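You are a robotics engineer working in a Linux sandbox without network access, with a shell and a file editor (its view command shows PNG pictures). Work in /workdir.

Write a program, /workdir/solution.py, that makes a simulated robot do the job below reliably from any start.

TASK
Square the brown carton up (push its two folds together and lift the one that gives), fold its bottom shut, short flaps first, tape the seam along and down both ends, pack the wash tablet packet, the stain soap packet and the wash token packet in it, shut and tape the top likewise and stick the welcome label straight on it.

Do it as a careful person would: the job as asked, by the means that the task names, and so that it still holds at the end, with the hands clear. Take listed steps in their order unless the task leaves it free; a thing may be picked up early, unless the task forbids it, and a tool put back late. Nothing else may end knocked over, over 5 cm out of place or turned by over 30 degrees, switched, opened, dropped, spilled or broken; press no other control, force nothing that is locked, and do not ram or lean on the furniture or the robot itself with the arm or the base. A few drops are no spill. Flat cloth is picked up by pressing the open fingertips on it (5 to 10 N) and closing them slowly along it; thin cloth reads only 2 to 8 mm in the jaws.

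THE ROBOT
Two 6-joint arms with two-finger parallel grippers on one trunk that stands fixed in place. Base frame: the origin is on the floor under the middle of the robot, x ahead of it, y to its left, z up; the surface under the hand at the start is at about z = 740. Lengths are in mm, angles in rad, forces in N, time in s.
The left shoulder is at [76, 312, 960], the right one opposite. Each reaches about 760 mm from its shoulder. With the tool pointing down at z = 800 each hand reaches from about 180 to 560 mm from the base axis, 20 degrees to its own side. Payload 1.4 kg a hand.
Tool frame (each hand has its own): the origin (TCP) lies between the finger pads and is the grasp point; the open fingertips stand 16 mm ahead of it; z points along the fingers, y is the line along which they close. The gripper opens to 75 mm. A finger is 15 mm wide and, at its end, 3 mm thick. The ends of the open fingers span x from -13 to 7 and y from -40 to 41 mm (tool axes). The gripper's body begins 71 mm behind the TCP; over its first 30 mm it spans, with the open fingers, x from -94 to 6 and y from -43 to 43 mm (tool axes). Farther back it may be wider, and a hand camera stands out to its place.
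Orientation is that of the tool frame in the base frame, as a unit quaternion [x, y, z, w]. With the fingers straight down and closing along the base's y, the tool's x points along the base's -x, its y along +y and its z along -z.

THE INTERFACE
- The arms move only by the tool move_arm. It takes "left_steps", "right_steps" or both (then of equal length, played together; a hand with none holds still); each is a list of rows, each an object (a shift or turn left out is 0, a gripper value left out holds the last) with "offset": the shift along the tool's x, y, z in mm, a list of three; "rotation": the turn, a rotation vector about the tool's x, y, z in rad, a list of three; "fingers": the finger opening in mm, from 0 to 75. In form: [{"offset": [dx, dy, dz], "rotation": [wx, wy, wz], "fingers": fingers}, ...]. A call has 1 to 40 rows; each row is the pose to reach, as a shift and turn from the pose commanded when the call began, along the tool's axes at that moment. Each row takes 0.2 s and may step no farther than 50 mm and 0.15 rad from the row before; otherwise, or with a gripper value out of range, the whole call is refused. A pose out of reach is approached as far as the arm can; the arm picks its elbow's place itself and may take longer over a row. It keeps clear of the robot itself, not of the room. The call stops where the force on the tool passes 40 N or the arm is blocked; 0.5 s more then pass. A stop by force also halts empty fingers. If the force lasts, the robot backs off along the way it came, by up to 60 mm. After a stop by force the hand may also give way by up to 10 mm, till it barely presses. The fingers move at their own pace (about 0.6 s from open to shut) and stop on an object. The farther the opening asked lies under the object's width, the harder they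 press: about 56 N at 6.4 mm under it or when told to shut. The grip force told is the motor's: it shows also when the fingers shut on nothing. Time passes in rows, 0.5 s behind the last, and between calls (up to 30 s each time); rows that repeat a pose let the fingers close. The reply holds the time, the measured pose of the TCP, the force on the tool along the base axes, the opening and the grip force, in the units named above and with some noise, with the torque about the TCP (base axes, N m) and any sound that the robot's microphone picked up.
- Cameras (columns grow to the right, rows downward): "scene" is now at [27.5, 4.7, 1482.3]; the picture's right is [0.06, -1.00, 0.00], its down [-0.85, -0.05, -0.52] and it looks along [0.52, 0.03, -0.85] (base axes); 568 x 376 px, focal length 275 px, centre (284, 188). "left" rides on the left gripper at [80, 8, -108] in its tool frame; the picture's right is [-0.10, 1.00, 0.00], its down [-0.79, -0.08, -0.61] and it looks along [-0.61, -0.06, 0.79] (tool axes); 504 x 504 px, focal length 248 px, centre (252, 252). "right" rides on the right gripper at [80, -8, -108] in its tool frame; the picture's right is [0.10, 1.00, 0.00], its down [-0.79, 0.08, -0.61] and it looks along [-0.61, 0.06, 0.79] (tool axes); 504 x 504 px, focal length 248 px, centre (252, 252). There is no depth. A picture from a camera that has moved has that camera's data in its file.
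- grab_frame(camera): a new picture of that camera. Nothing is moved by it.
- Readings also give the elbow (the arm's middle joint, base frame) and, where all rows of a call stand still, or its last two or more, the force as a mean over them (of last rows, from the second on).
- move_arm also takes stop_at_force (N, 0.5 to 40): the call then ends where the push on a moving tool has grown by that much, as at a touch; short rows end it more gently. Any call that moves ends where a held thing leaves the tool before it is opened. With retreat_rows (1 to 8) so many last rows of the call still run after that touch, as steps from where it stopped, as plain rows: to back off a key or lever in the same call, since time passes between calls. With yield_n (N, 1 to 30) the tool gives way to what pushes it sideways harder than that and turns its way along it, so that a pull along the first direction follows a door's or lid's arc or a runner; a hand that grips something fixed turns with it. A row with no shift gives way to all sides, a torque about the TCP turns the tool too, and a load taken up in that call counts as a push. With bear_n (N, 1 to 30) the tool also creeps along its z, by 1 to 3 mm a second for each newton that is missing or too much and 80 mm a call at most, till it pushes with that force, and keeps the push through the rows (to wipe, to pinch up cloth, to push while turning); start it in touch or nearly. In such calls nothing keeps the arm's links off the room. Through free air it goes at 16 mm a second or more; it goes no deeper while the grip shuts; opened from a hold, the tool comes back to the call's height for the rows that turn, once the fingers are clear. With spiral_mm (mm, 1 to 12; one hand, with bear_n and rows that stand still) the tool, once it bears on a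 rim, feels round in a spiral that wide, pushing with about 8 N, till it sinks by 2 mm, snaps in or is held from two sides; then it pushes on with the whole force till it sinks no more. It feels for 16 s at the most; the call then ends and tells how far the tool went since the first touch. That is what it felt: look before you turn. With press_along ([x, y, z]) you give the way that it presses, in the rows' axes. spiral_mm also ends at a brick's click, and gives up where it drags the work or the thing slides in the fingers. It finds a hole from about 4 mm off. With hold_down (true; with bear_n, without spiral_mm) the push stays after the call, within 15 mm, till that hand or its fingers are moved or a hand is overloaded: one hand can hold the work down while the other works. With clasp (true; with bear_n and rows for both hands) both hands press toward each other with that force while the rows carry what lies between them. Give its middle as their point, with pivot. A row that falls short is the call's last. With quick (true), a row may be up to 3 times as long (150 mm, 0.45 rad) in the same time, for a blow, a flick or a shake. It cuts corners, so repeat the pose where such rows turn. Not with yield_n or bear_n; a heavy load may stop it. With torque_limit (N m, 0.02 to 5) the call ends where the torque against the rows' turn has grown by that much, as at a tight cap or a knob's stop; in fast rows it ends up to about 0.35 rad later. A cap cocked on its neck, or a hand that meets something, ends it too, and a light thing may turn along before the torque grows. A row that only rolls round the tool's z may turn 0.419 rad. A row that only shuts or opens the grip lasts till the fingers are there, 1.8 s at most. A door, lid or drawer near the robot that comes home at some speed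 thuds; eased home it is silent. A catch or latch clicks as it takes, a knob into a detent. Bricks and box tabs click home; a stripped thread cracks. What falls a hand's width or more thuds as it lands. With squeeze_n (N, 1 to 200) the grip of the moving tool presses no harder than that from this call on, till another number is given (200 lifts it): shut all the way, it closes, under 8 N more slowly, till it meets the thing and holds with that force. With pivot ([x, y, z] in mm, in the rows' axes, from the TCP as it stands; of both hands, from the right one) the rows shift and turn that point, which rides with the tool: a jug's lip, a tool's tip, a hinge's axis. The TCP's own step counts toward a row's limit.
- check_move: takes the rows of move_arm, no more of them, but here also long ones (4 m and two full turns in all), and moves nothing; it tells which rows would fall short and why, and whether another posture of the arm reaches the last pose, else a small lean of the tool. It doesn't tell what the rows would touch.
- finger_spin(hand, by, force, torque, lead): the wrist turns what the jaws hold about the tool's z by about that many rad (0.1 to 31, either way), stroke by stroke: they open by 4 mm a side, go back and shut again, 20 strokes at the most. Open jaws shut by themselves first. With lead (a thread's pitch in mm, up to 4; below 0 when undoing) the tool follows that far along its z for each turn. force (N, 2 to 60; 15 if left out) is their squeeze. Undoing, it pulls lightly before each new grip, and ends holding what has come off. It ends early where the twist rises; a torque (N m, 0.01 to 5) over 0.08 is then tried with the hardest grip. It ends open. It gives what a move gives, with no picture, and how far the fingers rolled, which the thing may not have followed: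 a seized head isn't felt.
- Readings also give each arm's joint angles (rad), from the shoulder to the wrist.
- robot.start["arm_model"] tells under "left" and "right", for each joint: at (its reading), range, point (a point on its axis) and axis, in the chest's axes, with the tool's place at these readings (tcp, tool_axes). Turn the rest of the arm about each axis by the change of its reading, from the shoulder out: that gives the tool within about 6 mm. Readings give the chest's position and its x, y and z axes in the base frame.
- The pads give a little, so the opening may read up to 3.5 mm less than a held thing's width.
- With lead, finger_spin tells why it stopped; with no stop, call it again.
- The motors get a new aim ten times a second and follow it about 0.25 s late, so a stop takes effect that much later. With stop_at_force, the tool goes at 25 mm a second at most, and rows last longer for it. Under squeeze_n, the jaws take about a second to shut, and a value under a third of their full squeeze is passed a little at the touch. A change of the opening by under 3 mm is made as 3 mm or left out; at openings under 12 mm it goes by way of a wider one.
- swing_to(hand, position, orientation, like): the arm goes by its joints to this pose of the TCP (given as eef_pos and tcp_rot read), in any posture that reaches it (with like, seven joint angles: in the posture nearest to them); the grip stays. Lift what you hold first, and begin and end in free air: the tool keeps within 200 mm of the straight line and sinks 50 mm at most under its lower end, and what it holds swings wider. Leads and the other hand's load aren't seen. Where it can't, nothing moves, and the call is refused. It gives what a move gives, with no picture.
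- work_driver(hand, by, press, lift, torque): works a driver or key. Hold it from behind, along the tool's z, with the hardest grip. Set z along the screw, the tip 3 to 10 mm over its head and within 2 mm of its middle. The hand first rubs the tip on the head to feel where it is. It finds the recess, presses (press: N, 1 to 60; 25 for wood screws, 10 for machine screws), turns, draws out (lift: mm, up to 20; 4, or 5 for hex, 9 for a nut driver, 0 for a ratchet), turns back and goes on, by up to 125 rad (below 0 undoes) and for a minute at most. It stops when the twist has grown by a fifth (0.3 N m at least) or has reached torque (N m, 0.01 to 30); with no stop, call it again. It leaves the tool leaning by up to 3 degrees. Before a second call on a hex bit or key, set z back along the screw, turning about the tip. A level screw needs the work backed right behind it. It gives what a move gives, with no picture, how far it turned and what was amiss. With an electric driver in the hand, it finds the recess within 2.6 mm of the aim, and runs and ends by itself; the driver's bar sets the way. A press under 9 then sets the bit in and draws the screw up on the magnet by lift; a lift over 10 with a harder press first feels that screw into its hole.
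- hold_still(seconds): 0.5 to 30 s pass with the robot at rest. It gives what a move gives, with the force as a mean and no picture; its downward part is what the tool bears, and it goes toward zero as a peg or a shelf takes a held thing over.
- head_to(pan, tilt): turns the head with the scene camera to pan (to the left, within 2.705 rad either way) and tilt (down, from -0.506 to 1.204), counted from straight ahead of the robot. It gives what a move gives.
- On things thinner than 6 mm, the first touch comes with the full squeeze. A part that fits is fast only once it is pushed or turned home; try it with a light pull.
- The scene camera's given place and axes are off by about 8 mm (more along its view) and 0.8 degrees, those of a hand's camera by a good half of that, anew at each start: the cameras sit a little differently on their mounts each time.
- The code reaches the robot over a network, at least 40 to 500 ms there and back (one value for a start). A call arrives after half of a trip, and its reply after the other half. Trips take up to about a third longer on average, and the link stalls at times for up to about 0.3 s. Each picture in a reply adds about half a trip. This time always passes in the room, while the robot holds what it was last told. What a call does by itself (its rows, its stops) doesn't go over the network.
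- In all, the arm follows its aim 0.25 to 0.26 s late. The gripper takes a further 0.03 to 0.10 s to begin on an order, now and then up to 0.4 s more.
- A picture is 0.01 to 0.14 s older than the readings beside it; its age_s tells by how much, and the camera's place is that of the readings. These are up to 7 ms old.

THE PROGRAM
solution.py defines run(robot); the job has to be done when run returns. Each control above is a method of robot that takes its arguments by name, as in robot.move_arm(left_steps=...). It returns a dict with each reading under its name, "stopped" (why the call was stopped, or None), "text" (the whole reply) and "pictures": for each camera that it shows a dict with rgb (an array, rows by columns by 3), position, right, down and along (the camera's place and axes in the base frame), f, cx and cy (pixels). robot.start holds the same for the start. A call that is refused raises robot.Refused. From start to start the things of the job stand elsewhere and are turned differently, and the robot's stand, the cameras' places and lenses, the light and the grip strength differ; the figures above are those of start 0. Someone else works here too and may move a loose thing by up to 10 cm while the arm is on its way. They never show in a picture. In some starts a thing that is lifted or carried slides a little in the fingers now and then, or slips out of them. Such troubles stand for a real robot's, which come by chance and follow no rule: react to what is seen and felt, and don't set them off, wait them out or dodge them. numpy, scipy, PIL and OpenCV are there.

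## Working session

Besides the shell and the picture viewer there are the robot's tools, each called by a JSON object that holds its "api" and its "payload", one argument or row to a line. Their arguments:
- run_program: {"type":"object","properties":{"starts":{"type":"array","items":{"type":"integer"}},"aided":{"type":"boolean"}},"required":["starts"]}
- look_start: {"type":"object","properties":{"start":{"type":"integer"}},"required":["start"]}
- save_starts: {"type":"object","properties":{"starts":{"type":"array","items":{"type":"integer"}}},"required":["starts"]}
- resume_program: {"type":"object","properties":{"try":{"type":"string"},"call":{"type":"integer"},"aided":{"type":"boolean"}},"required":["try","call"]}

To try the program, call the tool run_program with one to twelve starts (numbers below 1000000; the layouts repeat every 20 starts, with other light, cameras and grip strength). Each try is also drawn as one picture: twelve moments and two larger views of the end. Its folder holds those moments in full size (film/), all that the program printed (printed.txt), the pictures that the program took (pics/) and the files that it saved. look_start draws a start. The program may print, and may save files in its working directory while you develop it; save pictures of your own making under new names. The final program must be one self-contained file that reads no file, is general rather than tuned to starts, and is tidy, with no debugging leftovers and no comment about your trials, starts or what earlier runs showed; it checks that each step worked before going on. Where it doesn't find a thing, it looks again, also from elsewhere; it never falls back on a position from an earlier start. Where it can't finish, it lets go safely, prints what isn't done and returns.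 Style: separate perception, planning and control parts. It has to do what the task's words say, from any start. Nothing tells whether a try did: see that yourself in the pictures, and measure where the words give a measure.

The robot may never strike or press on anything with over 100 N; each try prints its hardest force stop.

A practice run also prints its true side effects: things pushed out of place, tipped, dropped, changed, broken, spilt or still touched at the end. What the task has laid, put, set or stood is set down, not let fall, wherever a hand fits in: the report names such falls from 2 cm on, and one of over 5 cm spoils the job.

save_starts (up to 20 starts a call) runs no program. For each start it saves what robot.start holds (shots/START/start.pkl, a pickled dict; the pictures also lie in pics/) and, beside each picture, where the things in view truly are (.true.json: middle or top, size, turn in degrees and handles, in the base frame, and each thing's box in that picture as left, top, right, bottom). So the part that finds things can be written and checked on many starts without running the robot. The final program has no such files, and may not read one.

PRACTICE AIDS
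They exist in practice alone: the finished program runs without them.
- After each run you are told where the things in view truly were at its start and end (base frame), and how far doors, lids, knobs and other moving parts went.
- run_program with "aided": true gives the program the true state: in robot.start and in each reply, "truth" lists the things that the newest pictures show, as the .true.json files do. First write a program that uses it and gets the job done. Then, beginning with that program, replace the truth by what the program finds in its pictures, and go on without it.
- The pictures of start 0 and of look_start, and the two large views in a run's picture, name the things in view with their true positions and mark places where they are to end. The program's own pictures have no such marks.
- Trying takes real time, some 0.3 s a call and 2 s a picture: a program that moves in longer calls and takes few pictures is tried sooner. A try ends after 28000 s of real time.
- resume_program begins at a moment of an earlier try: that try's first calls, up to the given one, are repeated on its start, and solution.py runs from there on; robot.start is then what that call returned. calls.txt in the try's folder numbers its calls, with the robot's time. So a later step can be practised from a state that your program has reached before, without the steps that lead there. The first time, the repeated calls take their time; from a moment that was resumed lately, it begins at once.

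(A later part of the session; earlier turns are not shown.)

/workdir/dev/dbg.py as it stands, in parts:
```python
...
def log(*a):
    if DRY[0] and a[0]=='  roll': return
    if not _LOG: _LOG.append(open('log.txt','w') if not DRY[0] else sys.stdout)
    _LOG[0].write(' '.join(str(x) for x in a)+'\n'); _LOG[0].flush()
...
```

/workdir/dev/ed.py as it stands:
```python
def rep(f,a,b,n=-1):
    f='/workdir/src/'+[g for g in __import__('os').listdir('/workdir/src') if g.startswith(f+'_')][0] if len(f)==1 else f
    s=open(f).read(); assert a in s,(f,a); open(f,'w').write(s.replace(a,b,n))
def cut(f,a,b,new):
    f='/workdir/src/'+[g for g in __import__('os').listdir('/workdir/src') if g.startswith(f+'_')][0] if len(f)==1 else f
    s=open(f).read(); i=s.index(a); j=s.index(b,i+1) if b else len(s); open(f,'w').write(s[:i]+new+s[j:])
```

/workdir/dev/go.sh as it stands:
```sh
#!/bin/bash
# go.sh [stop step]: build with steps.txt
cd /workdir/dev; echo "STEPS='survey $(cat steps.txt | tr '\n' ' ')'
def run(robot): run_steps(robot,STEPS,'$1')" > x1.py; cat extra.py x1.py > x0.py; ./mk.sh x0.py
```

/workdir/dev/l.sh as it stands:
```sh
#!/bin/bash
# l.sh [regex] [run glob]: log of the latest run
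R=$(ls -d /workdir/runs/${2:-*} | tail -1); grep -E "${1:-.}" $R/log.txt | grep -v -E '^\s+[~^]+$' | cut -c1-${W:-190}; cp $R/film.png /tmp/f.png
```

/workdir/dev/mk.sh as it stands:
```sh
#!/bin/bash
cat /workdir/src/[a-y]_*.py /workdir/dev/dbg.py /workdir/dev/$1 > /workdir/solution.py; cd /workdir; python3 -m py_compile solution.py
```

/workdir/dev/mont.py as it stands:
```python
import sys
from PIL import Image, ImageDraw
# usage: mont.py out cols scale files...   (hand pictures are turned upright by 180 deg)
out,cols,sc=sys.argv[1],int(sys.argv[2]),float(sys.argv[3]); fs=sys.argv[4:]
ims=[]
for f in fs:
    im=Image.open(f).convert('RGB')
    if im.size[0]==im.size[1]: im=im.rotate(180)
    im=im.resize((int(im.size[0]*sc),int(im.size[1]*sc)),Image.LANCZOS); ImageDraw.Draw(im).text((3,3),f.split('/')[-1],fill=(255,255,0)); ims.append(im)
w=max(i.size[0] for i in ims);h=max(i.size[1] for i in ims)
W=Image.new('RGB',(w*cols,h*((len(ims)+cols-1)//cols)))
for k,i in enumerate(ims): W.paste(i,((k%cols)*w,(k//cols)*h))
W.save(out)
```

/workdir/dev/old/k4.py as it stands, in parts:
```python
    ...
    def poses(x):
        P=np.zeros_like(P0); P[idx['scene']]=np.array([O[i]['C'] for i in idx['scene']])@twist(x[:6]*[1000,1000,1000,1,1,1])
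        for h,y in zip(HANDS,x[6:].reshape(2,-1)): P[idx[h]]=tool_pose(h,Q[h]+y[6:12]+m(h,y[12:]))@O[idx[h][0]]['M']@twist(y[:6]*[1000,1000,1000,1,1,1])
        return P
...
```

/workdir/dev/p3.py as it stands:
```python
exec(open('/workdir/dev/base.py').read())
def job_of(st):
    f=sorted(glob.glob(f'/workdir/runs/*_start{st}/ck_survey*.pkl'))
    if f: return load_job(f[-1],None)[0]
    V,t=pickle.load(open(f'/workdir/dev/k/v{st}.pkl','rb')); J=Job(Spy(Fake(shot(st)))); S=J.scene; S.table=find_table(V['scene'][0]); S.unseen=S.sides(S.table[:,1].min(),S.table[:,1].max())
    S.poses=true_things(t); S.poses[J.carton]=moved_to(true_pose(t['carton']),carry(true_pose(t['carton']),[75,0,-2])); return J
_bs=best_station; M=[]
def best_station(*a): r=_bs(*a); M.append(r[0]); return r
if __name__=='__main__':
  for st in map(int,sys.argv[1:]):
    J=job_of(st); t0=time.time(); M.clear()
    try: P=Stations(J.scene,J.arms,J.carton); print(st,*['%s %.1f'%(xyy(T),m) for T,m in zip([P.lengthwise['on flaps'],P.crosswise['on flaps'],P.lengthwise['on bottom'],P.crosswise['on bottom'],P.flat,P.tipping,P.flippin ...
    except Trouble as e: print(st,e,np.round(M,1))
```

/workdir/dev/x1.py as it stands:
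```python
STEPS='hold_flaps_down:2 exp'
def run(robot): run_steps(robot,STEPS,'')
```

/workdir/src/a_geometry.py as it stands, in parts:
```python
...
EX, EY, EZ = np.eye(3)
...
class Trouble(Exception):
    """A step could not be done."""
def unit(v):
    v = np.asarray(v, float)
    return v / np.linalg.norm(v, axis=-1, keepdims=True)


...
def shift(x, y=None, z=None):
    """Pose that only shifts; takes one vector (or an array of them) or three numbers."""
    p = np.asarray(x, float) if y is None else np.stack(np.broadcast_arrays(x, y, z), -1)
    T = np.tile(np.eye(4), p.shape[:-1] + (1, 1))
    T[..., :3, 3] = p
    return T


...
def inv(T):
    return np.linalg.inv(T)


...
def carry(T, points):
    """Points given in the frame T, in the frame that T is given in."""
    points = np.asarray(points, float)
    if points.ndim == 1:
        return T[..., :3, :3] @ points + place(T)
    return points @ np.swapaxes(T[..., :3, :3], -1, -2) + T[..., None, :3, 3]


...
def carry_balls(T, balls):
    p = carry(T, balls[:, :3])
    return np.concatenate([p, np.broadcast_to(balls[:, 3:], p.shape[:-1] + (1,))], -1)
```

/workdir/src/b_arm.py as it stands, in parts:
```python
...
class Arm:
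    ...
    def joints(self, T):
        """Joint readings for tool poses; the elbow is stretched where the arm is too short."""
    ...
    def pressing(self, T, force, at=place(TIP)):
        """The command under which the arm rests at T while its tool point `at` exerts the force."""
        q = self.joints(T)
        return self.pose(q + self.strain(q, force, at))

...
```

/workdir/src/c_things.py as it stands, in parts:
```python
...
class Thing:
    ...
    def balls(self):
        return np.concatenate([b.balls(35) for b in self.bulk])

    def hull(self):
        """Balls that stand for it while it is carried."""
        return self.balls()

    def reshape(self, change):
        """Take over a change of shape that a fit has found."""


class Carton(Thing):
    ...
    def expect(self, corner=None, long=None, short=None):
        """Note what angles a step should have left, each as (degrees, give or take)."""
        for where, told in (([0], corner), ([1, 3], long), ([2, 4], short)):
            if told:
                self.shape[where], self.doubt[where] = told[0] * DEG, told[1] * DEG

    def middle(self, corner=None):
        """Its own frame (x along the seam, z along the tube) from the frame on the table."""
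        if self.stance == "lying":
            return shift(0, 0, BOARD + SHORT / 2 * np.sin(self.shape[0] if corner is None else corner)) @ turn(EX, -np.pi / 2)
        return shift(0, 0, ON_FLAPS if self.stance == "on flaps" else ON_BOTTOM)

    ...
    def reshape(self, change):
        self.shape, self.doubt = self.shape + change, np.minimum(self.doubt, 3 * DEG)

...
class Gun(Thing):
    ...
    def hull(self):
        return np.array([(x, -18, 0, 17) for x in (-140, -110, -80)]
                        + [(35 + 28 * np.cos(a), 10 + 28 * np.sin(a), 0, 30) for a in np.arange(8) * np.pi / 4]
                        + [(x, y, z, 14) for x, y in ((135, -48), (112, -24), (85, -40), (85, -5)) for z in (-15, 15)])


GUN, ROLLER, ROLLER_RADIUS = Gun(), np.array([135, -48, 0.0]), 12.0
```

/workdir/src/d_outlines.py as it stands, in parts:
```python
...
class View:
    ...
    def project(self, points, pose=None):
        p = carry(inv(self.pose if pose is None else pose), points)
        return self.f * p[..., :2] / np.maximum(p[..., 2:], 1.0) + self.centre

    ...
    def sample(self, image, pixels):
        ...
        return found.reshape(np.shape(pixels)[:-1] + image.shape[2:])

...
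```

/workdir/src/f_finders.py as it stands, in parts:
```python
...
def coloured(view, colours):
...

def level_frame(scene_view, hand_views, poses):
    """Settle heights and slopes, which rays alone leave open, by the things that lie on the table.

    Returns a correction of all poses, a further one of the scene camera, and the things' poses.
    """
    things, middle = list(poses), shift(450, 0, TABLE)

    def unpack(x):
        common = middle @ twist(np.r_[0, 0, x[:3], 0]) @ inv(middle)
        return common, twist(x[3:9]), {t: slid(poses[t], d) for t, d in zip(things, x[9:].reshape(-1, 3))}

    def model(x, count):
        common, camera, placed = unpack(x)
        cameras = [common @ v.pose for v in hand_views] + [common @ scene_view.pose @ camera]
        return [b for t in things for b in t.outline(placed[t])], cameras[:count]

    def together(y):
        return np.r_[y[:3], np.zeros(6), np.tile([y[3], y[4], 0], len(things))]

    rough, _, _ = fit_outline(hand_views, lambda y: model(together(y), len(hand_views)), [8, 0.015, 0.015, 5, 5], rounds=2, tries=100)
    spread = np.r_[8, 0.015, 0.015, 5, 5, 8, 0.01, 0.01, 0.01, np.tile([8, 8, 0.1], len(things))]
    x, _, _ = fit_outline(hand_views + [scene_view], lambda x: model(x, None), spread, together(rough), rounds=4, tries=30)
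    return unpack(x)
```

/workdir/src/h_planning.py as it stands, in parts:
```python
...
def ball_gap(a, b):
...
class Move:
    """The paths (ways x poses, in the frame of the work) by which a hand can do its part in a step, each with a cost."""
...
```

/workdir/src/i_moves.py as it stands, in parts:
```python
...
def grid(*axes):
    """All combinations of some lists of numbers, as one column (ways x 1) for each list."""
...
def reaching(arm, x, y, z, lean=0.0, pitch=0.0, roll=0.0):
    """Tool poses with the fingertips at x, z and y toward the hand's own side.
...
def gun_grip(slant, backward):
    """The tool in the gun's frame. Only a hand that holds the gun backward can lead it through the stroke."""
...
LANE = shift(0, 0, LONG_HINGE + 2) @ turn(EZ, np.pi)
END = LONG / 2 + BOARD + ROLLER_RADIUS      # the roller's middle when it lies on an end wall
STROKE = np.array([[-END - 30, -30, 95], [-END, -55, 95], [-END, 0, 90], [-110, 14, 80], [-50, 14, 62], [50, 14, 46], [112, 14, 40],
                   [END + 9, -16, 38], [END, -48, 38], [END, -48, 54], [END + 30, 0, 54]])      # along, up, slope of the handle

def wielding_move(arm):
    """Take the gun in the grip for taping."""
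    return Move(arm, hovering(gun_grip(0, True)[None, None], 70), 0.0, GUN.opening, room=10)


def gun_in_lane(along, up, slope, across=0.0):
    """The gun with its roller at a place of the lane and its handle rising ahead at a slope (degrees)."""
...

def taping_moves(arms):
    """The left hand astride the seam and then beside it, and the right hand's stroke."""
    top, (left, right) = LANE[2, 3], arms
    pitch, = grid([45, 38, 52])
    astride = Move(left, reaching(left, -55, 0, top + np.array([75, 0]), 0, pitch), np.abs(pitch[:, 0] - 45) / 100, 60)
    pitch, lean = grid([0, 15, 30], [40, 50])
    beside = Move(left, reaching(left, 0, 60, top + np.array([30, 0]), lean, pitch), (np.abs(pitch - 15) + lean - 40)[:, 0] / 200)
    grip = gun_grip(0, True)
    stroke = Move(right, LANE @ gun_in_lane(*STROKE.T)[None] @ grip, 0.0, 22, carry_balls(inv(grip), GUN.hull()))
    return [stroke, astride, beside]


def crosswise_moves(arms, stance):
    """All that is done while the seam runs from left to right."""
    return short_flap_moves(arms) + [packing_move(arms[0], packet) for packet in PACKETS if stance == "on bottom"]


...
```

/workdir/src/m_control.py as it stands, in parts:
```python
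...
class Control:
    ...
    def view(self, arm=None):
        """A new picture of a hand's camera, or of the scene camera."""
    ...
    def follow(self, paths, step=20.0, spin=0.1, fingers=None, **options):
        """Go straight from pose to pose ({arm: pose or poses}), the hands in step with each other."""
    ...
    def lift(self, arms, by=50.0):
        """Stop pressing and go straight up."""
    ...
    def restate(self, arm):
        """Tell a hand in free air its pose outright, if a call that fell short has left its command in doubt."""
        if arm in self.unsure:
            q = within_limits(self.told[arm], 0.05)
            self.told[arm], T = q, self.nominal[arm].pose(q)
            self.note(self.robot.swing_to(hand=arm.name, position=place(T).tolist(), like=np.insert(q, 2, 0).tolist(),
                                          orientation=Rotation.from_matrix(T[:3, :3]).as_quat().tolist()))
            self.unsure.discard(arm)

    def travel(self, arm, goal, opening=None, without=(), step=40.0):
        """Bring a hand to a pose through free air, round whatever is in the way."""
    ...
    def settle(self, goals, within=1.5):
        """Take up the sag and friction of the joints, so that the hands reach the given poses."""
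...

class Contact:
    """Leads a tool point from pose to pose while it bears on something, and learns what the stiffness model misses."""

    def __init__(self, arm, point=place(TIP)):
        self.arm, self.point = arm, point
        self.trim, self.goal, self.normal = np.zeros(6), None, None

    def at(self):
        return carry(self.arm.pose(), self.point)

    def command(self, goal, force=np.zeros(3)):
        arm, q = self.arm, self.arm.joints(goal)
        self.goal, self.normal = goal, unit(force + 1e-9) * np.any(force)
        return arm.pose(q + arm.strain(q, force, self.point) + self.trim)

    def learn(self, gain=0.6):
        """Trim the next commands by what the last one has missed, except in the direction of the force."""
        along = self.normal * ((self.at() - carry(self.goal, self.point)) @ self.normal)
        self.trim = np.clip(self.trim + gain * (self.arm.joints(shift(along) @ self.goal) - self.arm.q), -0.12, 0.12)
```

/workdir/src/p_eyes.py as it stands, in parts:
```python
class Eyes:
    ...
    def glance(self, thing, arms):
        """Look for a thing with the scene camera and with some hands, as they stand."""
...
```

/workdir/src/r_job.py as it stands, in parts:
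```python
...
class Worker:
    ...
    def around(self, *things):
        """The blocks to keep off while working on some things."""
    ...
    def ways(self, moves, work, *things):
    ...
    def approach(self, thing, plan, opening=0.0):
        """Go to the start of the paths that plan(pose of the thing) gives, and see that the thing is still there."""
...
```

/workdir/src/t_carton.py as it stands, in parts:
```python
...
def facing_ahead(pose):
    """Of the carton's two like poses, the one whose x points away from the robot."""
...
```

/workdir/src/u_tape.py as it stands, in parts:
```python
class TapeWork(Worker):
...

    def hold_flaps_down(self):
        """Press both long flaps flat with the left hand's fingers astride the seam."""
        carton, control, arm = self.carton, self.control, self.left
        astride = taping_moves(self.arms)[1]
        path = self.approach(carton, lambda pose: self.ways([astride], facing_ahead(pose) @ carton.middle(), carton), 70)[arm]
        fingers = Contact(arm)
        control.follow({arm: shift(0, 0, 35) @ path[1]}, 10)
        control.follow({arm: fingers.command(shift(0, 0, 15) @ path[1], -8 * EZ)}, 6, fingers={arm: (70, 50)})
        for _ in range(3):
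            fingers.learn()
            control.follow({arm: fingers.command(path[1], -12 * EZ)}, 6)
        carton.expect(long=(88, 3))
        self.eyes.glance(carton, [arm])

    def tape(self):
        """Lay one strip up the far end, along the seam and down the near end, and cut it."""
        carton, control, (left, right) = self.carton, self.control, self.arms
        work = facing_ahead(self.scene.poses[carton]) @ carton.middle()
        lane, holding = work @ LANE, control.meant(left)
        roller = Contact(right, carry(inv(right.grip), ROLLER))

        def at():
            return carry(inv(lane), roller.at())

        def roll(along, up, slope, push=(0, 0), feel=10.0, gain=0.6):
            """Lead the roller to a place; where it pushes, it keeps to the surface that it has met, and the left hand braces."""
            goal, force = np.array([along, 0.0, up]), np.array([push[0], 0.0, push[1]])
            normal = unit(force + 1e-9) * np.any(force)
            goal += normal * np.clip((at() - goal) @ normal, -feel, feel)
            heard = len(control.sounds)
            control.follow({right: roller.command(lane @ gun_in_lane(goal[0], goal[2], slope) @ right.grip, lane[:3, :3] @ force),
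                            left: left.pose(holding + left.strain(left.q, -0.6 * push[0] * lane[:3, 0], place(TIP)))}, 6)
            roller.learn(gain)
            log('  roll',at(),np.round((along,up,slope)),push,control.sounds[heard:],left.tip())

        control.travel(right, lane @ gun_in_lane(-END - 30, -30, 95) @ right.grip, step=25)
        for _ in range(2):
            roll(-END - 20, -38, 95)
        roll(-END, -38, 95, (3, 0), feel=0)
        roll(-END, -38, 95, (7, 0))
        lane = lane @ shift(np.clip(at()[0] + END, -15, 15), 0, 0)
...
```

```bash
cd /workdir/dev; python3 - <<'E'
from ed import *
cut('i','STROKE = np.array','def wielding_move','''START_DEPTH, CUT_DEPTH = 33.0, 42.0         # how far down the ends the roller goes; the tape reaches a little farther
STROKE = np.array([[-END - 25, 22, 92], [-END, -START_DEPTH, 95], [-END, 0, 90], [-110, 12, 80], [-50, 12, 62], [50, 12, 46], [112, 12, 40],
                   [END + 9, -16, 38], [END, -CUT_DEPTH, 38], [END, -CUT_DEPTH, 54], [END + 30, 0, 54]])    # along, up, slope of the handle


''')
cut('i','def taping_moves','def crosswise_moves','''def taping_moves(arms):
    """The right hand's stroke, and the left hand's holds meanwhile: astride the seam, beside it and behind the gun."""
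    top, (left, right), grip = LANE[2, 3], arms, gun_grip(0, True)
    stroke = Move(right, LANE @ gun_in_lane(*STROKE.T)[None] @ grip, 0.0, 22, carry_balls(inv(grip), GUN.hull()))
    pitch, = grid([18, 12, 25])
    astride = Move(left, reaching(left, -50, 0, top + np.array([75, 0]), 0, pitch), np.abs(pitch[:, 0] - 18) / 100, 60)
    pitch, lean = grid([0, 15, 30], [40, 50])
    beside = Move(left, reaching(left, 0, 60, top + np.array([40, 0]), lean, pitch), (np.abs(pitch - 15) + lean - 40)[:, 0] / 200)
    x, pitch, lean, roll = grid([0, 30], [0, 15, 30], [0, 15, 30], [-90, -45, 0, 45, 90])
    behind = Move(left, reaching(left, x, 8, top + np.array([40, 0]), lean, pitch, roll), (pitch + lean + np.abs(roll) / 5)[:, 0] / 150)
    return [stroke, astride, beside, behind]


''')
rep('m','''class Contact:''','''class Contact:''')
cut('m','''                                          orientation=Rotation''','''            self.unsure.discard''','''                                          orientation=Rotation.from_matrix(T[:3, :3]).as_quat().tolist()))
''')
cut('u','    def hold_flaps_down(self):',None,'''    def hold_flaps_down(self):
        """Press both long flaps flat with the left hand's fingers astride the seam."""
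        carton, control, arm = self.carton, self.control, self.left
        astride = taping_moves(self.arms)[1]
        path = self.approach(carton, lambda pose: self.ways([astride], facing_ahead(pose) @ carton.middle(), carton), 70)[arm]
        fingers = Contact(arm)
        control.settle({arm: path[0]}, 3)
        control.follow({arm: shift(0, 0, 35) @ path[1]}, 10)
        control.follow({arm: fingers.command(shift(0, 0, 15) @ path[1], -8 * EZ)}, 6, fingers={arm: (70, 50)})
        for force in (12, 12, HOLDING_FORCE):
            fingers.learn()
            control.follow({arm: fingers.command(path[1], -force * EZ)}, 6)
        carton.expect(long=(89, 2))
        self.eyes.glance(carton, [arm])

    def shift_hold(self, move, force, stroke, ahead):
        """Take the left hand to another hold on the carton, clear of the gun's places ahead, while the roller holds it."""
        control, left, right = self.control, self.left, self.right
        gun = right.balls(right.joints(stroke.pose(*np.transpose(ahead)))).reshape(-1, 4)
        path = move.path(stroke.lane @ inv(LANE), self.around(self.carton), gun)
        control.lift([left], 40)
        control.travel(left, path[0], 0, step=25)
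        control.follow({left: path[1]}, 10)
        control.follow({left: left.pressing(path[1], -force * EZ)}, 8)

    def tape(self):
        """Lay one strip up the far end, along the seam and down the near end, and cut it."""
        carton, control, (left, right) = self.carton, self.control, self.arms
        stroke = Stroke(control, facing_ahead(self.scene.poses[carton]) @ carton.middle() @ LANE)
        beside, behind = taping_moves(self.arms)[2:]
        control.travel(right, stroke.pose(*STROKE[0]), step=25)
        for _ in range(2):
            stroke.roll(*STROKE[0])
        stroke.aside -= roller_aside(control.view(left), stroke.lane, stroke.at()) - stroke.at()[1]
        stroke.up_far_end()
        astride = True
        for along in np.linspace(-90, 106, 12):
            if astride and ball_gap(right.balls(right.joints(stroke.pose(*on_top(along + 8)))), left.balls()) < 10:
                stroke.roll(*on_top(stroke.at()[0]), (0, -9))
                self.shift_hold(beside, 12, stroke, [on_top(s) for s in range(-90, 110, 40)])
                astride = False
            stroke.roll(*on_top(along), (0, -ROLLING_FORCE))
        self.shift_hold(behind, HOLDING_FORCE, stroke, STROKE[-5:])
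        stroke.down_near_end()
        stroke.cut()
        control.lift([left], 50)
''')
rep('i','''def taping_moves(arms):''','''def on_top(along):
    """The gun's place in the lane when its roller is so far along the top."""
    return along, ROLLER_RADIUS, np.interp(along, *STROKE[3:7, [0, 2]].T)


def taping_moves(arms):''')
open('../src/n_stroke.py','w').write('''ROLLING_FORCE, HOLDING_FORCE = 6.0, 20.0        # tape sticks from about 4 N on; the carton must not slide under that


class Stroke:
    """Leads the tape gun's roller round the carton. The roller's touches correct the lane, and the tape's sounds are counted."""

    def __init__(self, control, lane):
        self.control, self.arm, self.lane = control, control.right, lane
        self.roller = Contact(self.arm, carry(inv(self.arm.grip), ROLLER))
        self.aside, self.first_sound = 0.0, len(control.sounds)

    def pose(self, along, up, slope):
        return self.lane @ gun_in_lane(along, up, slope, self.aside) @ self.arm.grip

    def at(self):
        return carry(inv(self.lane), self.roller.at())

    def heard(self, sound):
        return " ".join(self.control.sounds[self.first_sound:]).count(sound)

    def roll(self, along, up, slope, push=(0, 0), feel=10.0, gain=0.6):
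        """Lead the roller to a place; where it pushes, it keeps to the surface that it has met."""
        goal, force = np.array([along, 0.0, up]), np.array([push[0], 0.0, push[1]])
        normal = unit(force + 1e-9) * np.any(force)
        goal += normal * np.clip((self.at() - goal) @ normal, -feel, feel)
        heard=len(self.control.sounds)
        self.control.follow({self.arm: self.roller.command(self.pose(goal[0], goal[2], slope), self.lane[:3, :3] @ force)}, 6)
        self.roller.learn(gain)
        log('  roll',self.at(),np.round((along,up,slope)),push,self.control.sounds[heard:])
        if (self.at() - [along, 0, up]) @ normal > 22:
            raise Trouble("the carton gave way under the tape gun")

    def stick(self, along, up, slope, way):
        """Press the roller on an end wall until the tape is heard to stick. Returns the push to go on with."""
        before = self.heard("rip")
        self.roll(along, up, slope, (2.5 * way, 0), feel=0)
        for force in (4, 5, 6, 7):
            self.roll(along, up, slope, (force * way, 0))
            if self.heard("rip") > before:
                break
        return max(ROLLING_FORCE, force + 0.5) * way, 0

    def up_far_end(self):
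        for _ in range(2):
            self.roll(-END - 20, -START_DEPTH, 95)
        push = self.stick(-END, -START_DEPTH, 95, 1)
        self.lane = self.lane @ shift(np.clip(self.at()[0] + END - 1, -15, 15), 0, 0)
        for up, slope in ((-22, 94), (-13, 92), (-5, 91)):
            self.roll(-END, up, slope, push)
        self.roll(-END, -2, 90)
        for _ in range(3):
            self.roll(-END + 2, 17, 90)
            if self.at()[2] > 13:
                break
        self.roll(-106, 14, 82, (0, -2), feel=0)
        self.roll(-104, 12, 80, (0, -ROLLING_FORCE))

    def down_near_end(self):
        self.lane = self.lane @ shift(0, 0, np.clip(self.at()[2] + 1 - ROLLER_RADIUS, -10, 10))
        self.roll(END - 12, 13, 40, gain=0.3)
        self.roll(END + 4, 6, 39, gain=0.5)
        for _ in range(4):
            self.roll(END + 7, -14, 38, gain=0.7)
            if self.at()[2] < -9:
                break
        push = self.stick(END, -13, 38, -1)
        for up in (-23, -33, -CUT_DEPTH, -CUT_DEPTH):
            self.roll(END, up, 38, push)

    def cut(self):
        """Tip the gun against the near end until its blade is heard to cut, and take it away."""
        before = self.heard("snap")
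        for slope in range(44, 75, 6):
            self.roll(END, -CUT_DEPTH, slope, (-ROLLING_FORCE, 0))
            if self.heard("snap") > before:
                break
        self.roll(END + 33, -35, 55)
        self.roll(END + 38, 20, 55)


''')
rep('f','def level_frame(','''def roller_aside(view, lane, roller):
    """How far to the side of the lane the tape runs onto the gun's roller, whose place in the lane is roughly known."""
    across = np.arange(-60.0, 61)
    points = carry(lane, [(roller[0] + ROLLER_RADIUS - 0.4 * up, y, roller[2] + up) for up in range(0, 21, 4) for y in across])
    taped = (view.sample(coloured(view, ["tape"]), view.project(points)) > 0.5).reshape(-1, len(across)).mean(0) > 0.3
    log('aside',''.join('.#'[int(t)] for t in taped))
    if not 25 < taped.sum() < 60:
        return roller[1]
    return across[taped].mean()


def level_frame(''')
E
cat d.sh p4.py; ls k/
```

```text
#!/bin/bash
# d.sh "steps" starts...: dry runs on two cores
S="$1"; shift; printf '%s\n' "$@" | OMP_NUM_THREADS=1 OPENBLAS_NUM_THREADS=1 xargs -P2 -I{} sh -c "python3 /workdir/dev/p4.py '$S' {} 2>&1 | tail -${N:-8} | paste -s | tr -s ' \t' ' ' | cut -c1-${W:-330}" | sort -k2 -n
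exec(open('/workdir/dev/p3.py').read().split("if __name__")[0])
_take=Worker.take
def _t(s,arm,thing,pose):
    w=thing.width; thing.width=0
    try: _take(s,arm,thing,pose)
    finally: thing.width=w; s.control.robot._r.w[arm.name]=w
Worker.take=_t; Arm.sag=lambda s,q:0; Contact.command=lambda s,g,f=None:g; Contact.learn=lambda s,g=0:0; Control.trace=lambda s,p,h=None:s.follow(p)
def dry_job(st):
    f='/workdir/dev/k/plan%d.pkl'%st
    if os.path.exists(f): J=load_job(f,None)[0]
    else:
        J=job_of(st); J.plan(); J.control.robot=None; J.control.reply={k:v for k,v in J.control.reply.items() if k not in('pictures','arm_model')}; Pk(open(f,'wb')).dump((J,0,{}))
    for k in('gun_home','gun_rest'): vars(J).setdefault(k,None)
    C=J.control; s=shot(st); R=Spy(Fake(s)); C.robot=R
    for a in J.arms: R._r.P[a.name]=C.nominal[a].pose(C.told[a])
    J.eyes.update=lambda *a:True; C.view=lambda a=None:None
    Arm.pressing=lambda s,T,f,at=None:T
    return J
if __name__=='__main__':
  for st in map(int,sys.argv[2:]):
    J=dry_job(st); print('\n==',st,end=' '); J.eyes.stand_back(rest_pose,OPEN)
    for name in sys.argv[1].split():
        f,*a=name.split(':')[0].split(','); t0=time.time(); job=J
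        try: getattr(J,f)(*map(eval,a))
        except Trouble as e: print('  FAIL',name,e); break
        if time.time()-t0>8: print('  ',name,'%.0fs'%(time.time()-t0))
        if name=='fetch_gun': print('   gun',xyy(J.gun_home),xyy(J.gun_rest))
        if name=='clear_packets': print('  ',*[xyy(J.scene.poses[p]) for p in PACKETS])
    print('   calls',CALLS[0]); CALLS[0]=0
0.pkl
1.pkl
12.pkl
2.pkl
3.pkl
4.pkl
5.pkl
6.pkl
7.pkl
8.pkl
9.pkl
plan0.pkl
plan12.pkl
plan3.pkl
plan8.pkl
v0.pkl
v1.pkl
v2.pkl
v3.pkl
v4.pkl
v5.pkl
v6.pkl
v7.pkl
v8.pkl
v9.pkl
```

```bash
cd /workdir/dev; python3 - <<'E'
from ed import *
rep('u',"move.path(stroke.lane @ inv(LANE), self.around(self.carton), gun)","move.path(facing_ahead(self.scene.poses[self.carton]) @ self.carton.middle(), self.around(self.carton), gun)")
s=open('p4.py').read()
s=s.replace("def dry_job","roller_aside=lambda v,l,r:r[1]\ndef dry_job")
open('p4.py','w').write(s)
E
rm k/plan*.pkl; S=$(cat steps.txt | sed 's/^plan //; s/ ends[^ ]*//g'); time N=12 W=600 ./d.sh "$S" 0 3 8 12
```

```text
 == 0 clear_packets 23s [ 460 360 -152] [320 340 -80] [487 267 -64] gun [ 428 -510 -5] [ 420 -525 40] calls 375
 == 3 FAIL clear_packets the left hand has no posture for the step calls 20
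 == 8 clear_packets 25s [440 460 -31] [348 355 94] [540 280 -81] gun [ 504 -388 -2] [ 495 -475 -122] calls 373
 == 12 clear_packets 52s [540 360 88] [360 500 143] [240 520 117] gun [ 429 -400 6] [ 420 -425 51] calls 381
real	2m20.180s
user	3m17.349s
sys	0m44.832s
```

```bash
cd /workdir/dev; sed -i 's/ ends turn_over/ ends2:1 turn_over/; s/ ends:2 / /' steps.txt; ./go.sh ends2:1
```

```text
(no output)
```

{"api": "run_program", "payload": {
  "starts": [12,8],
  "aided": true
}}

```text
start 12: the program ran to its end; ended at 667 s after 384 calls; force stops 0; side effects: none; picture: runs/081_start12/film.png
truly, at the start (base frame, mm): brown carton middle [425.0, 180.0, 742.0], turned -101.0 degrees; wash tablet packet middle [461.0, 400.0, 758.0], turned -92.0 degrees; brown carton inside top [381.0, 189.0, 818.0], turned -101.0 degrees; stain soap packet middle [345.0, 424.0, 755.0], turned 143.0 degrees; wash token packet middle [207.0, 299.0, 755.0], turned 116.0 degrees; welcome label middle [547.0, -224.0, 815.0], turned -82.0 degrees; brown carton back bottom flap middle [308.0, 50.0, 751.0], turned to 0.0 degrees (shut 90.0, open 0.0); brown carton left bottom flap middle [348.0, 231.0, 748.0], turned to 0.0 degrees (shut 90.0, open 0.0); brown carton back wall middle [395.0, 33.0, 751.0], turned to 178.0 degrees (shut 90.0, open 0.0); brown carton front bottom flap middle [338.0, 197.0, 742.0], turned to 0.0 degrees (shut 90.0, open 0.0); brown carton left wall middle [432.0, 214.0, 748.0], turned to 2.0 degrees (shut 90.0, open 0.0); brown carton back top flap middle [482.0, 15.0, 751.0], turned to 0.0 degrees (shut 90.0, open 0.0); brown carton left top flap middle [515.0, 197.0, 748.0], turned to 0.0 degrees (shut 90.0, open 0.0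); brown carton front top flap middle [512.0, 162.0, 742.0], turned to 0.0 degrees (shut 90.0, open 0.0); leaflet middle [676.0, 176.0, 873.0], turned -105.0 degrees
truly, at the end (base frame, mm): brown carton middle [339.0, -64.0, 866.0], turned -24.0 degrees; wash tablet packet middle [540.0, 359.0, 758.0], turned -91.0 degrees; brown carton inside top [370.0, 6.0, 911.0], turned -24.0 degrees; stain soap packet middle [346.0, 493.0, 755.0], turned 141.0 degrees; wash token packet middle [247.0, 478.0, 755.0], turned 113.0 degrees; welcome label middle [547.0, -224.0, 815.0], turned -82.0 degrees; brown carton right bottom flap middle [441.0, -23.0, 912.0], turned to 91.5 degrees (shut 90.0, open 0.0); brown carton left bottom flap middle [305.0, 33.0, 912.0], turned to 91.2 degrees (shut 90.0, open 0.0); brown carton left wall middle [271.0, 50.0, 866.0], turned to 87.4 degrees (shut 90.0, open 0.0); brown carton right wall middle [475.0, -40.0, 866.0], turned to 87.4 degrees (shut 90.0, open 0.0); brown carton back bottom flap middle [391.0, 39.0, 917.0], turned to 90.4 degrees (shut 90.0, open 0.0); brown carton front bottom flap middle [354.0, -29.0, 917.0], turned to 90.3 degrees (shut 90.0, open 0.0); brown carton back wall middle [407.0, 74.0, 866.0], turned to 92.6 degrees (shut 90.0, open 0.0); brown carton left top flap middle [271.0, 50.0, 782.0], turned to 1.1 degrees (shut 90.0, open 0.0); brown carton right top flap middle [475.0, -40.0, 782.0], turned to 0.0 degrees (shut 90.0, open 0.0); brown carton back top flap middle [406.0, 74.0, 778.0], turned to 0.9 degrees (shut 90.0, open 0.0)
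truly, parts that move: brown carton back bottom flap turns from 90 (shut) to 0 (open) degrees: 0 at the start, -1.5 to 90.4 on the way, 90.4 at the end; brown carton left bottom flap turns from 90 (shut) to 0 (open) degrees: 0 at the start, 0 to 165 on the way, 91.2 at the end; brown carton back wall turns from 90 (shut) to 0 (open) degrees: 178 at the start, 45 to 178 on the way, 92.6 at the end; brown carton front bottom flap turns from 90 (shut) to 0 (open) degrees: 0 at the start, -1.5 to 90.4 on the way, 90.3 at the end; brown carton left wall turns from 90 (shut) to 0 (open) degrees: 2 at the start, 2 to 135 on the way, 87.4 at the end; brown carton back top flap turns from 90 (shut) to 0 (open) degrees: 0 at the start, -3.8 to 2.4 on the way, 0.9 at the end; brown carton left top flap turns from 90 (shut) to 0 (open) degrees: 0 at the start, 0 to 7.4 on the way, 1.1 at the end; brown carton front top flap turns from 90 (shut) to 0 (open) degrees: 0 at the start, -1.8 to 4.5 on the way, 1.6 at the end

start 8: the program ran to its end; ended at 408 s after 224 calls; force stops 0; side effects: none; picture: runs/081_start8/film.png
truly, at the start (base frame, mm): brown carton middle [476.0, 97.0, 742.0], turned -90.0 degrees; wash tablet packet middle [575.0, 414.0, 758.0], turned -31.0 degrees; brown carton inside top [431.0, 97.0, 818.0], turned -90.0 degrees; stain soap packet middle [348.0, 355.0, 755.0], turned 94.0 degrees; wash token packet middle [683.0, 122.0, 755.0], turned -36.0 degrees; welcome label middle [590.0, -235.0, 815.0], turned -90.0 degrees; brown carton back bottom flap middle [387.0, -53.0, 751.0], turned to 0.0 degrees (shut 90.0, open 0.0); brown carton left bottom flap middle [391.0, 132.0, 748.0], turned to 0.0 degrees (shut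 90.0, open 0.0); brown carton left wall middle [476.0, 132.0, 748.0], turned to 2.0 degrees (shut 90.0, open 0.0); brown carton front bottom flap middle [387.0, 97.0, 742.0], turned to 0.0 degrees (shut 90.0, open 0.0); brown carton back wall middle [476.0, -53.0, 751.0], turned to 178.0 degrees (shut 90.0, open 0.0); brown carton left top flap middle [561.0, 132.0, 748.0], turned to 0.0 degrees (shut 90.0, open 0.0); brown carton front top flap middle [565.0, 97.0, 742.0], turned to 0.0 degrees (shut 90.0, open 0.0); brown carton back top flap middle [564.0, -53.0, 751.0], turned to 0.0 degrees (shut 90.0, open 0.0)
truly, at the end (base frame, mm): brown carton middle [403.0, 73.0, 742.0], turned -91.0 degrees; wash tablet packet middle [524.0, 349.0, 758.0], turned -68.0 degrees; brown carton inside top [358.0, 74.0, 818.0], turned -91.0 degrees; stain soap packet middle [370.0, 454.0, 755.0], turned 91.0 degrees; wash token packet middle [508.0, 513.0, 755.0], turned -48.0 degrees; welcome label middle [590.0, -235.0, 815.0], turned -90.0 degrees; brown carton back top flap middle [488.0, -79.0, 751.0], turned to 0.5 degrees (shut 90.0, open 0.0); brown carton back wall middle [399.0, -77.0, 751.0], turned to 178.0 degrees (shut 90.0, open 0.0); brown carton front top flap middle [491.0, 71.0, 742.0], turned to 0.0 degrees (shut 90.0, open 0.0); brown carton back bottom flap middle [310.0, -75.0, 751.0], turned to 0.0 degrees (shut 90.0, open 0.0); brown carton left top flap middle [488.0, 106.0, 748.0], turned to 0.0 degrees (shut 90.0, open 0.0); brown carton left wall middle [403.0, 108.0, 748.0], turned to 2.0 degrees (shut 90.0, open 0.0); brown carton left bottom flap middle [318.0, 110.0, 748.0], turned to 0.3 degrees (shut 90.0, open 0.0); brown carton front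 bottom flap middle [314.0, 75.0, 742.0], turned to 0.0 degrees (shut 90.0, open 0.0); label feeder middle [616.0, -235.0, 777.0], turned -90.0 degrees; red tape gun middle [504.0, -388.0, 769.0], turned -2.0 degrees
truly, parts that move: brown carton back bottom flap turns from 90 (shut) to 0 (open) degrees: 0 at the start, 0 to 0 on the way, 0 at the end; brown carton left bottom flap turns from 90 (shut) to 0 (open) degrees: 0 at the start, 0 to 0.4 on the way, 0.3 at the end; brown carton left wall turns from 90 (shut) to 0 (open) degrees: 2 at the start, 2 to 2 on the way, 2 at the end; brown carton front bottom flap turns from 90 (shut) to 0 (open) degrees: 0 at the start, 0 to 0 on the way, 0 at the end; brown carton back wall turns from 90 (shut) to 0 (open) degrees: 178 at the start, 178 to 178 on the way, 178 at the end; brown carton left top flap turns from 90 (shut) to 0 (open) degrees: 0 at the start, 0 to 0 on the way, 0 at the end; brown carton front top flap turns from 90 (shut) to 0 (open) degrees: 0 at the start, 0 to 0 on the way, 0 at the end; brown carton back top flap turns from 90 (shut) to 0 (open) degrees: 0 at the start, 0 to 0.5 on the way, 0.5 at the end
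```

```bash
cd /workdir/dev; for s in 12 8; do W=130 ./l.sh "roll|HALT|FAIL|Trouble|aside|CK" "*start$s" | tail -62; done
```

```text
CK survey 49
CK plan 50
CK clear_packets 104
CK slide_flat 116
CK square_up 151
CK stand_up 169
CK crosswise 185
   HALT stopped in row 5 (left hand): the held thing left the tool; the commanded pose is now the measured one
   HALT stopped in row 1 (left hand): the held thing left the tool; the commanded pose is now the measured one
   HALT stopped in row 1 (right hand): the held thing left the tool; the commanded pose is now the measured one
CK fold_short_flaps 208
CK lengthwise 222
CK fold_long_flap,job.left 248
CK fold_long_flap,job.right 276
CK fetch_gun 300
CK hold_flaps_down 311
  roll [-152.2   -0.6   24.7] [-150.   22.   92.] (0, 0) []
  roll [-151.4   -0.2   21.8] [-150.   22.   92.] (0, 0) []
aside .........................................................................................................................
  roll [-145.1   -1.7  -27.2] [-145.  -33.   95.] (0, 0) []
  roll [-145.2   -0.2  -30.7] [-145.  -33.   95.] (0, 0) []
  roll [-130.8    2.2  -37.1] [-125.  -33.   95.] (2.5, 0) []
  roll [-129.7    2.5  -34.5] [-125.  -33.   95.] (4, 0) ['rip']
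  roll [-121.     2.3  -30.1] [-125.  -22.   94.] (6.0, 0) []
  roll [-120.8    0.9  -16.3] [-125.  -13.   92.] (6.0, 0) ['rip']
  roll [-120.1    1.4   -8.8] [-125.   -5.   91.] (6.0, 0) []
  roll [-125.5   -2.9    3.8] [-125.   -2.   90.] (0, 0) []
  roll [-122.3   -2.5   17.6] [-123.   17.   90.] (0, 0) []
  roll [-104.3    0.1   15.1] [-106   14   82] (0, -2) []
  roll [-100.1    2.    13.7] [-104   12   80] (0, -6.0) ['rip']
  roll [-97.6   2.5  12.6] [-100.   12.   77.] (0, -9) []
  roll [-93.6  -2.4  13.7] [-90.  12.  74.] (0, -6.0) []
  roll [-72.8   0.6  13.3] [-72.  12.  69.] (0, -6.0) ['rip']
  roll [-55.6   1.2  13.3] [-54.  12.  63.] (0, -6.0) ['rip']
  roll [-37.5   1.4  13.1] [-37.  12.  60.] (0, -6.0) ['rip']
  roll [-19.   -0.7  13.4] [-19.  12.  57.] (0, -6.0) ['rip']
  roll [-1.3  1.5 13.5] [-1. 12. 54.] (0, -6.0) ['rip']
  roll [15.7  0.7 13.4] [17. 12. 51.] (0, -6.0) ['rip']
  roll [35.1  1.9 13.4] [35. 12. 48.] (0, -6.0) ['rip']
  roll [52.5  2.7 13.5] [53. 12. 46.] (0, -6.0) ['rip']
  roll [70.   0.4 12.9] [70. 12. 44.] (0, -6.0) ['rip']
  roll [85.9  0.8 13. ] [88. 12. 42.] (0, -6.0) ['rip']
  roll [106.3   0.7  13. ] [106.  12.  41.] (0, -6.0) ['rip']
  roll [119.   -4.6  16.7] [113.  13.  40.] (0, 0) []
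  roll [135.4  -7.   11.4] [129.   6.  39.] (0, 0) []
  roll [135.5  -4.3 -11.8] [132. -14.  38.] (0, 0) []
  roll [129.6  -2.2 -11.6] [125. -13.  38.] (-2.5, 0) []
  roll [129.1   1.5 -11.8] [125. -13.  38.] (-4, 0) ['rip']
  roll [127.4   0.  -18.4] [125. -23.  38.] (-6.0, 0) ['rip']
  roll [127.1  -0.8 -30. ] [125. -33.  38.] (-6.0, 0) []
  roll [127.4  -0.6 -40.8] [125. -42.  38.] (-6.0, 0) ['rip']
  roll [127.4  -0.6 -40.7] [125. -42.  38.] (-6.0, 0) []
  roll [126.8  -0.7 -44.3] [125. -42.  44.] (-6.0, 0) []
  roll [126.7  -0.9 -43.4] [125. -42.  50.] (-6.0, 0) ['snap']
  roll [157.4   5.7 -42.9] [158. -35.  55.] (0, 0) []
  roll [162.9   0.7  16.3] [163.  20.  55.] (0, 0) []
CK tape 363
CK lay_gun_down 375
CK ends2:1 384
CK survey 49
CK plan 50
CK clear_packets 119
CK slide_flat 131
CK square_up 152
FAIL stand_up   File "solution.py", line 2317, in run_steps
    raise Trouble("the carton cannot be turned over")
<run_path>.Trouble: the carton cannot be turned over
```

```bash
cd /workdir/dev; R=../runs/081_start12/pics; L=($(ls $R/*_left.png | sort -t/ -k5 -n)); Rr=($(ls $R/*_right.png | sort -t/ -k5 -n)); python3 mont.py /tmp/a.png 4 0.9 ${L[-2]} ${L[-1]} ${Rr[-2]} ${Rr[-1]}; W=130 ./l.sh "." "*start8" | sed -n '/STEP square_up/,/CK square/p' | cut -c1-110 | head -60
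```

```text
STEP square_up
   #132 t286 l [392 250 800] lag [-1  0  0] F [-2 -2  0] w 0.0 m0.73
   #133 t289 r [ 391 -152  799] lag [ 0  0 -1] F [2 0 0] w 0.0 m0.77
SEE #136 carton 1.79 [393  47 -91] [2 0 0 0 0] err [-5.   4.   0.1] z746 W2 
   #137 t293 l [396 249 741] lag [1 1 1] F [1 1 0] w 0.0 m0.74
   #137 t293 r [ 392 -154  742] lag [1 0 2] F [-2  0  2] w 0.0 m0.78
      box [399  43 -91] z746 tilt0 up90 W2 
   #138 t294 l [396 249 740] lag [ 3 -3  8] F [3 2 4] w 0.0 m0.74
   #138 t294 r [ 390 -157  737] lag [3 3 6] F [2 0 0] w 0.0 m0.79
      box [398  43 -91] z746 tilt0 up90 W2 
   #139 t296 l [396 248 740] lag [ 4  8 10] F [0 7 8] w 0.0 m0.75
   #139 t296 r [ 391 -142  738] lag [-1 -2  0] F [ 0 -1  0] w 0.0 m0.79
      box [399  43 -91] z746 tilt0 up90 W2 
   #140 t297 l [396 239 740] lag [7 9 6] F [1 4 4] w 0.0 m0.75
   #140 t297 r [ 391 -131  745] lag [ 1 -5 -2] F [-1 -1  0] w 0.0 m0.78
      box [399  50 -91] z746 tilt0 up90 W2 
   #141 t298 l [395 238 740] lag [10 18  2] F [-4  6  5] w 0.0 m0.75
   #141 t298 r [ 391 -130  744] lag [  3 -17  -7] F [ 0 -6  1] w 0.0 m0.78
   #142 t299 l [395 238 740] lag [13 25 -2] F [0 8 6] w 0.0 m0.75
   #142 t299 r [ 391 -129  744] lag [  5 -26 -14] F [ 1 -9  0] w 0.0 m0.78
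   #143 t300 l [395 234 742] lag [15 26 -3] F [1 3 1] w 0.0 m0.75
   #143 t300 r [ 389 -122  753] lag [  4 -27 -16] F [ 2 -1 -2] w 0.0 m0.79
      box [398  46 -91] z747 tilt0 up90 W2 
   #144 t302 l [384 207 748] lag [4 1 2] F [1 0 0] w 0.0 m0.69
   #144 t302 r [385 -96 775] lag [ 0 -3 -4] F [ 3  1 -2] w 0.0 m0.78
      box [396  23 -90] z746 tilt0 up90 W2 
   #145 t303 l [384 207 748] lag [4 2 2] F [1 0 0] w 0.0 m0.69
   #145 t303 r [383 -87 785] lag [-2 -1 -2] F [ 0  0 -1] w 0.0 m0.78
   #146 t305 l [381 240 771] lag [-3 -2 -2] F [ 0 -2  0] w 0.0 m0.69
   #146 t305 r [ 381 -121  806] lag [-2  0 -4] F [-1  0 -1] w 0.0 m0.78
   #147 t307 r [ 347 -297 1056] lag [ 0 -1 -3] F [-1  2 -2] w 0.0 m0.37
   #148 t309 l [ 358  293 1057] lag [-1  0 -2] F [-1 -2 -2] w 0.0 m0.44
SEE #151 carton 1.89 [392  28 -90] [2 0 0 0 0] err [-4.2  5.1  0.3] z746 W2 
CK square_up 152
```

View /tmp/a.png

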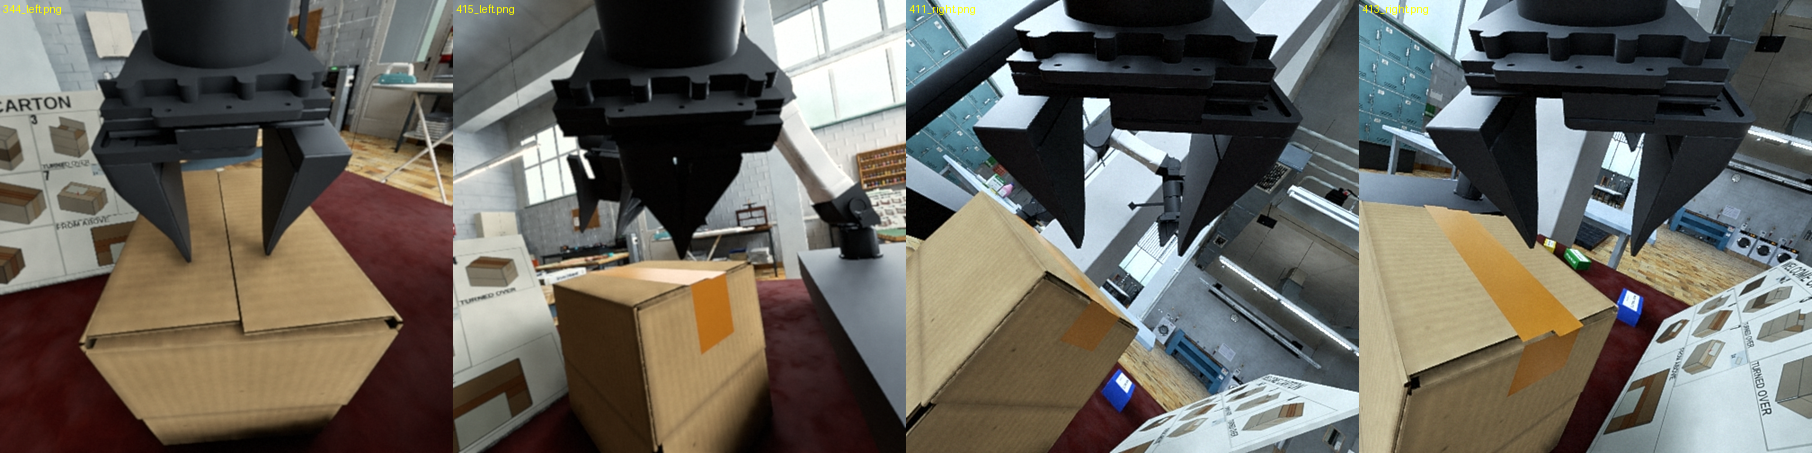

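```bash
cd /workdir/dev; W=130 ./l.sh "." "*start12" | sed -n '/STEP square_up/,/CK square/p' | cut -c1-100 | head -42;  W=130 ./l.sh "held err|SEE.*gun|STEP" "*start12" | sed -n '/STEP fetch_gun/,$p' | awk 'NR%3==1' | head -24; grep -n "" ../runs/081_start12/log.txt | grep -E "cpu" | tr '\n' ' '
```

```text
STEP square_up
   #117 t240 l [330 255 801] lag [1 1 1] F [ 2  0 -1] w 0.0 m0.79
   #118 t242 r [ 327 -147  801] lag [1 0 1] F [0 0 0] w 0.0 m0.83
SEE #121 carton 1.79 [327  55 -90] [2 0 0 0 0] err [-1.3  1.4  0.2] z746 W2 
   #122 t245 l [331 256 741] lag [2 0 1] F [0 0 1] w 0.0 m0.76
   #122 t245 r [ 325 -146  742] lag [-2  0  2] F [-1  0  0] w 0.0 m0.83
      box [329  53 -91] z746 tilt0 up90 W2 
   #123 t246 l [332 257 740] lag [ 4 -3  6] F [-1 -1  2] w 0.0 m0.76
   #123 t246 r [ 326 -148  738] lag [1 3 6] F [-1  0  1] w 0.0 m0.84
   #124 t247 l [332 255 739] lag [4 6 8] F [0 8 9] w 0.0 m0.74
   #124 t247 r [ 324 -134  740] lag [-2 -2  0] F [ 2  0 -1] w 0.0 m0.83
   #125 t248 l [332 247 740] lag [8 8 4] F [2 4 4] w 0.0 m0.74
   #125 t248 r [ 325 -124  744] lag [-2 -4 -4] F [-1 -3  0] w 0.0 m0.80
      box [329  61 -90] z746 tilt0 up90 W2 
   #126 t249 l [331 246 740] lag [11 16 -1] F [-1  5  4] w 0.0 m0.73
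   #126 t249 r [ 325 -123  745] lag [ -3 -15  -8] F [ 1 -8 -1] w 0.0 m0.80
      box [329  61 -91] z746 tilt0 up90 W2 
   #127 t250 l [331 245 740] lag [14 22 -4] F [1 9 6] w 0.0 m0.73
   #127 t250 r [ 323 -123  745] lag [ -5 -23 -16] F [ -2 -11   0] w 0.0 m0.80
      box [328  61 -91] z746 tilt0 up90 W2 
   #128 t251 l [330 245 740] lag [16 26 -7] F [-1 10  5] w 0.0 m0.73
   #128 t251 r [ 324 -122  750] lag [ -5 -28 -22] F [  0 -11  -1] w 0.0 m0.83
      box [329  61 -91] z749 tilt0 up90 W4 
   #129 t252 l [330 245 740] lag [17 28 -9] F [ 0 10  6] w 0.0 m0.73
   #129 t252 r [ 325 -121  764] lag [ -4 -29 -21] F [ -2 -10   2] w 0.0 m0.83
      box [329  62 -91] z756 tilt0 up90 W9 
   #130 t253 l [330 245 740] lag [17 28 -9] F [ 0 10  6] w 0.0 m0.73
   #130 t253 r [ 326 -119  775] lag [ -4 -30 -22] F [-1 -9 -1] w 0.0 m0.85
      box [329  63 -91] z761 tilt0 up90 W13 
   #131 t254 l [330 245 741] lag [ 18  32 -11] F [-1 14  4] w 0.0 m0.73
   #131 t254 r [ 326 -118  776] lag [ -4 -34 -26] F [ -2 -12   0] w 0.0 m0.85
      box [329  63 -90] z762 tilt0 up90 W14 
   #132 t255 l [329 244 741] lag [ 21  37 -15] F [-1 14  3] w 0.0 m0.73
   #132 t255 r [ 325 -117  778] lag [ -3 -40 -31] F [ -2 -16   2] w 0.0 m0.84
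      box [329  63 -91] z762 tilt0 up90 W14 
   #133 t256 l [331 246 740] lag [12 18 -2] F [-1  6  4] w 0.0 m0.74
   #133 t256 r [ 330 -108  809] lag [ -3 -18 -14] F [-1 -6  0] w 0.0 m0.83
      box [331  69 -90] z778 tilt0 up90 W26 
   #134 t258 l [332 247 740] lag [ 9 10  3] F [0 6 5] w 0.0 m0.74
   #134 t258 r [328 -87 840] lag [ -4 -11  -9] F [ 0 -4 -1] w 0.0 m0.81
      box [330  79 -90] z794 tilt0 up90 W41 
   #135 t259 l [331 247 740] lag [7 7 5] F [-1  3  5] w 0.0 m0.76
STEP fetch_gun
      held err [ -7.   -1.9 -29.6] yaw 52.0 tilt 1
      held err [ -5.7  -1.1 -27.3] yaw 53.0 tilt 0
      held err [-5.9  1.7 -2.1] yaw 53.0 tilt 1
      held err [-1.2  0.7  3.9] yaw 142.0 tilt 90
      held err [-2.1  3.2  3.9] yaw 145.0 tilt 91
      held err [ 1.8 -0.9  4. ] yaw 153.0 tilt 90
      held err [ 2.4 -0.9  4.7] yaw 62.0 tilt 90
      held err [-1.1  0.8  3.7] yaw -20.0 tilt 90
      held err [-1.3  1.   5.1] yaw -22.0 tilt 91
      held err [-0.8  1.2  5. ] yaw -23.0 tilt 90
      held err [-0.2  1.1  3.2] yaw -24.0 tilt 90
      held err [0.8 1.8 2.8] yaw -23.0 tilt 90
      held err [0.2 2.  1.8] yaw -22.0 tilt 91
      held err [-3.3  3.8  1.7] yaw -22.0 tilt 90
      held err [-3.9  3.6  1.5] yaw -23.0 tilt 90
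      held err [-3.8  4.1  1.1] yaw -23.0 tilt 90
      held err [-0.7  2.1  0.5] yaw -24.0 tilt 89
      held err [-4.6  1.8 -0.4] yaw 54.0 tilt 1
SEE #374 tape gun 1.47 [ 452 -427   55] err [ 3.1 -2.   0.9]
48:   cpu 12 51:   cpu 11 112:   cpu 53 126:   cpu 3 205:   cpu 2 233:   cpu 3 253:   cpu 3 299:   cpu 2 316:   cpu 3 372:   cpu 3 432:   cpu 3 465:   cpu 5 479:   cpu 3 613:   cpu 1 630:   cpu 2 642:   cpu 2 
```

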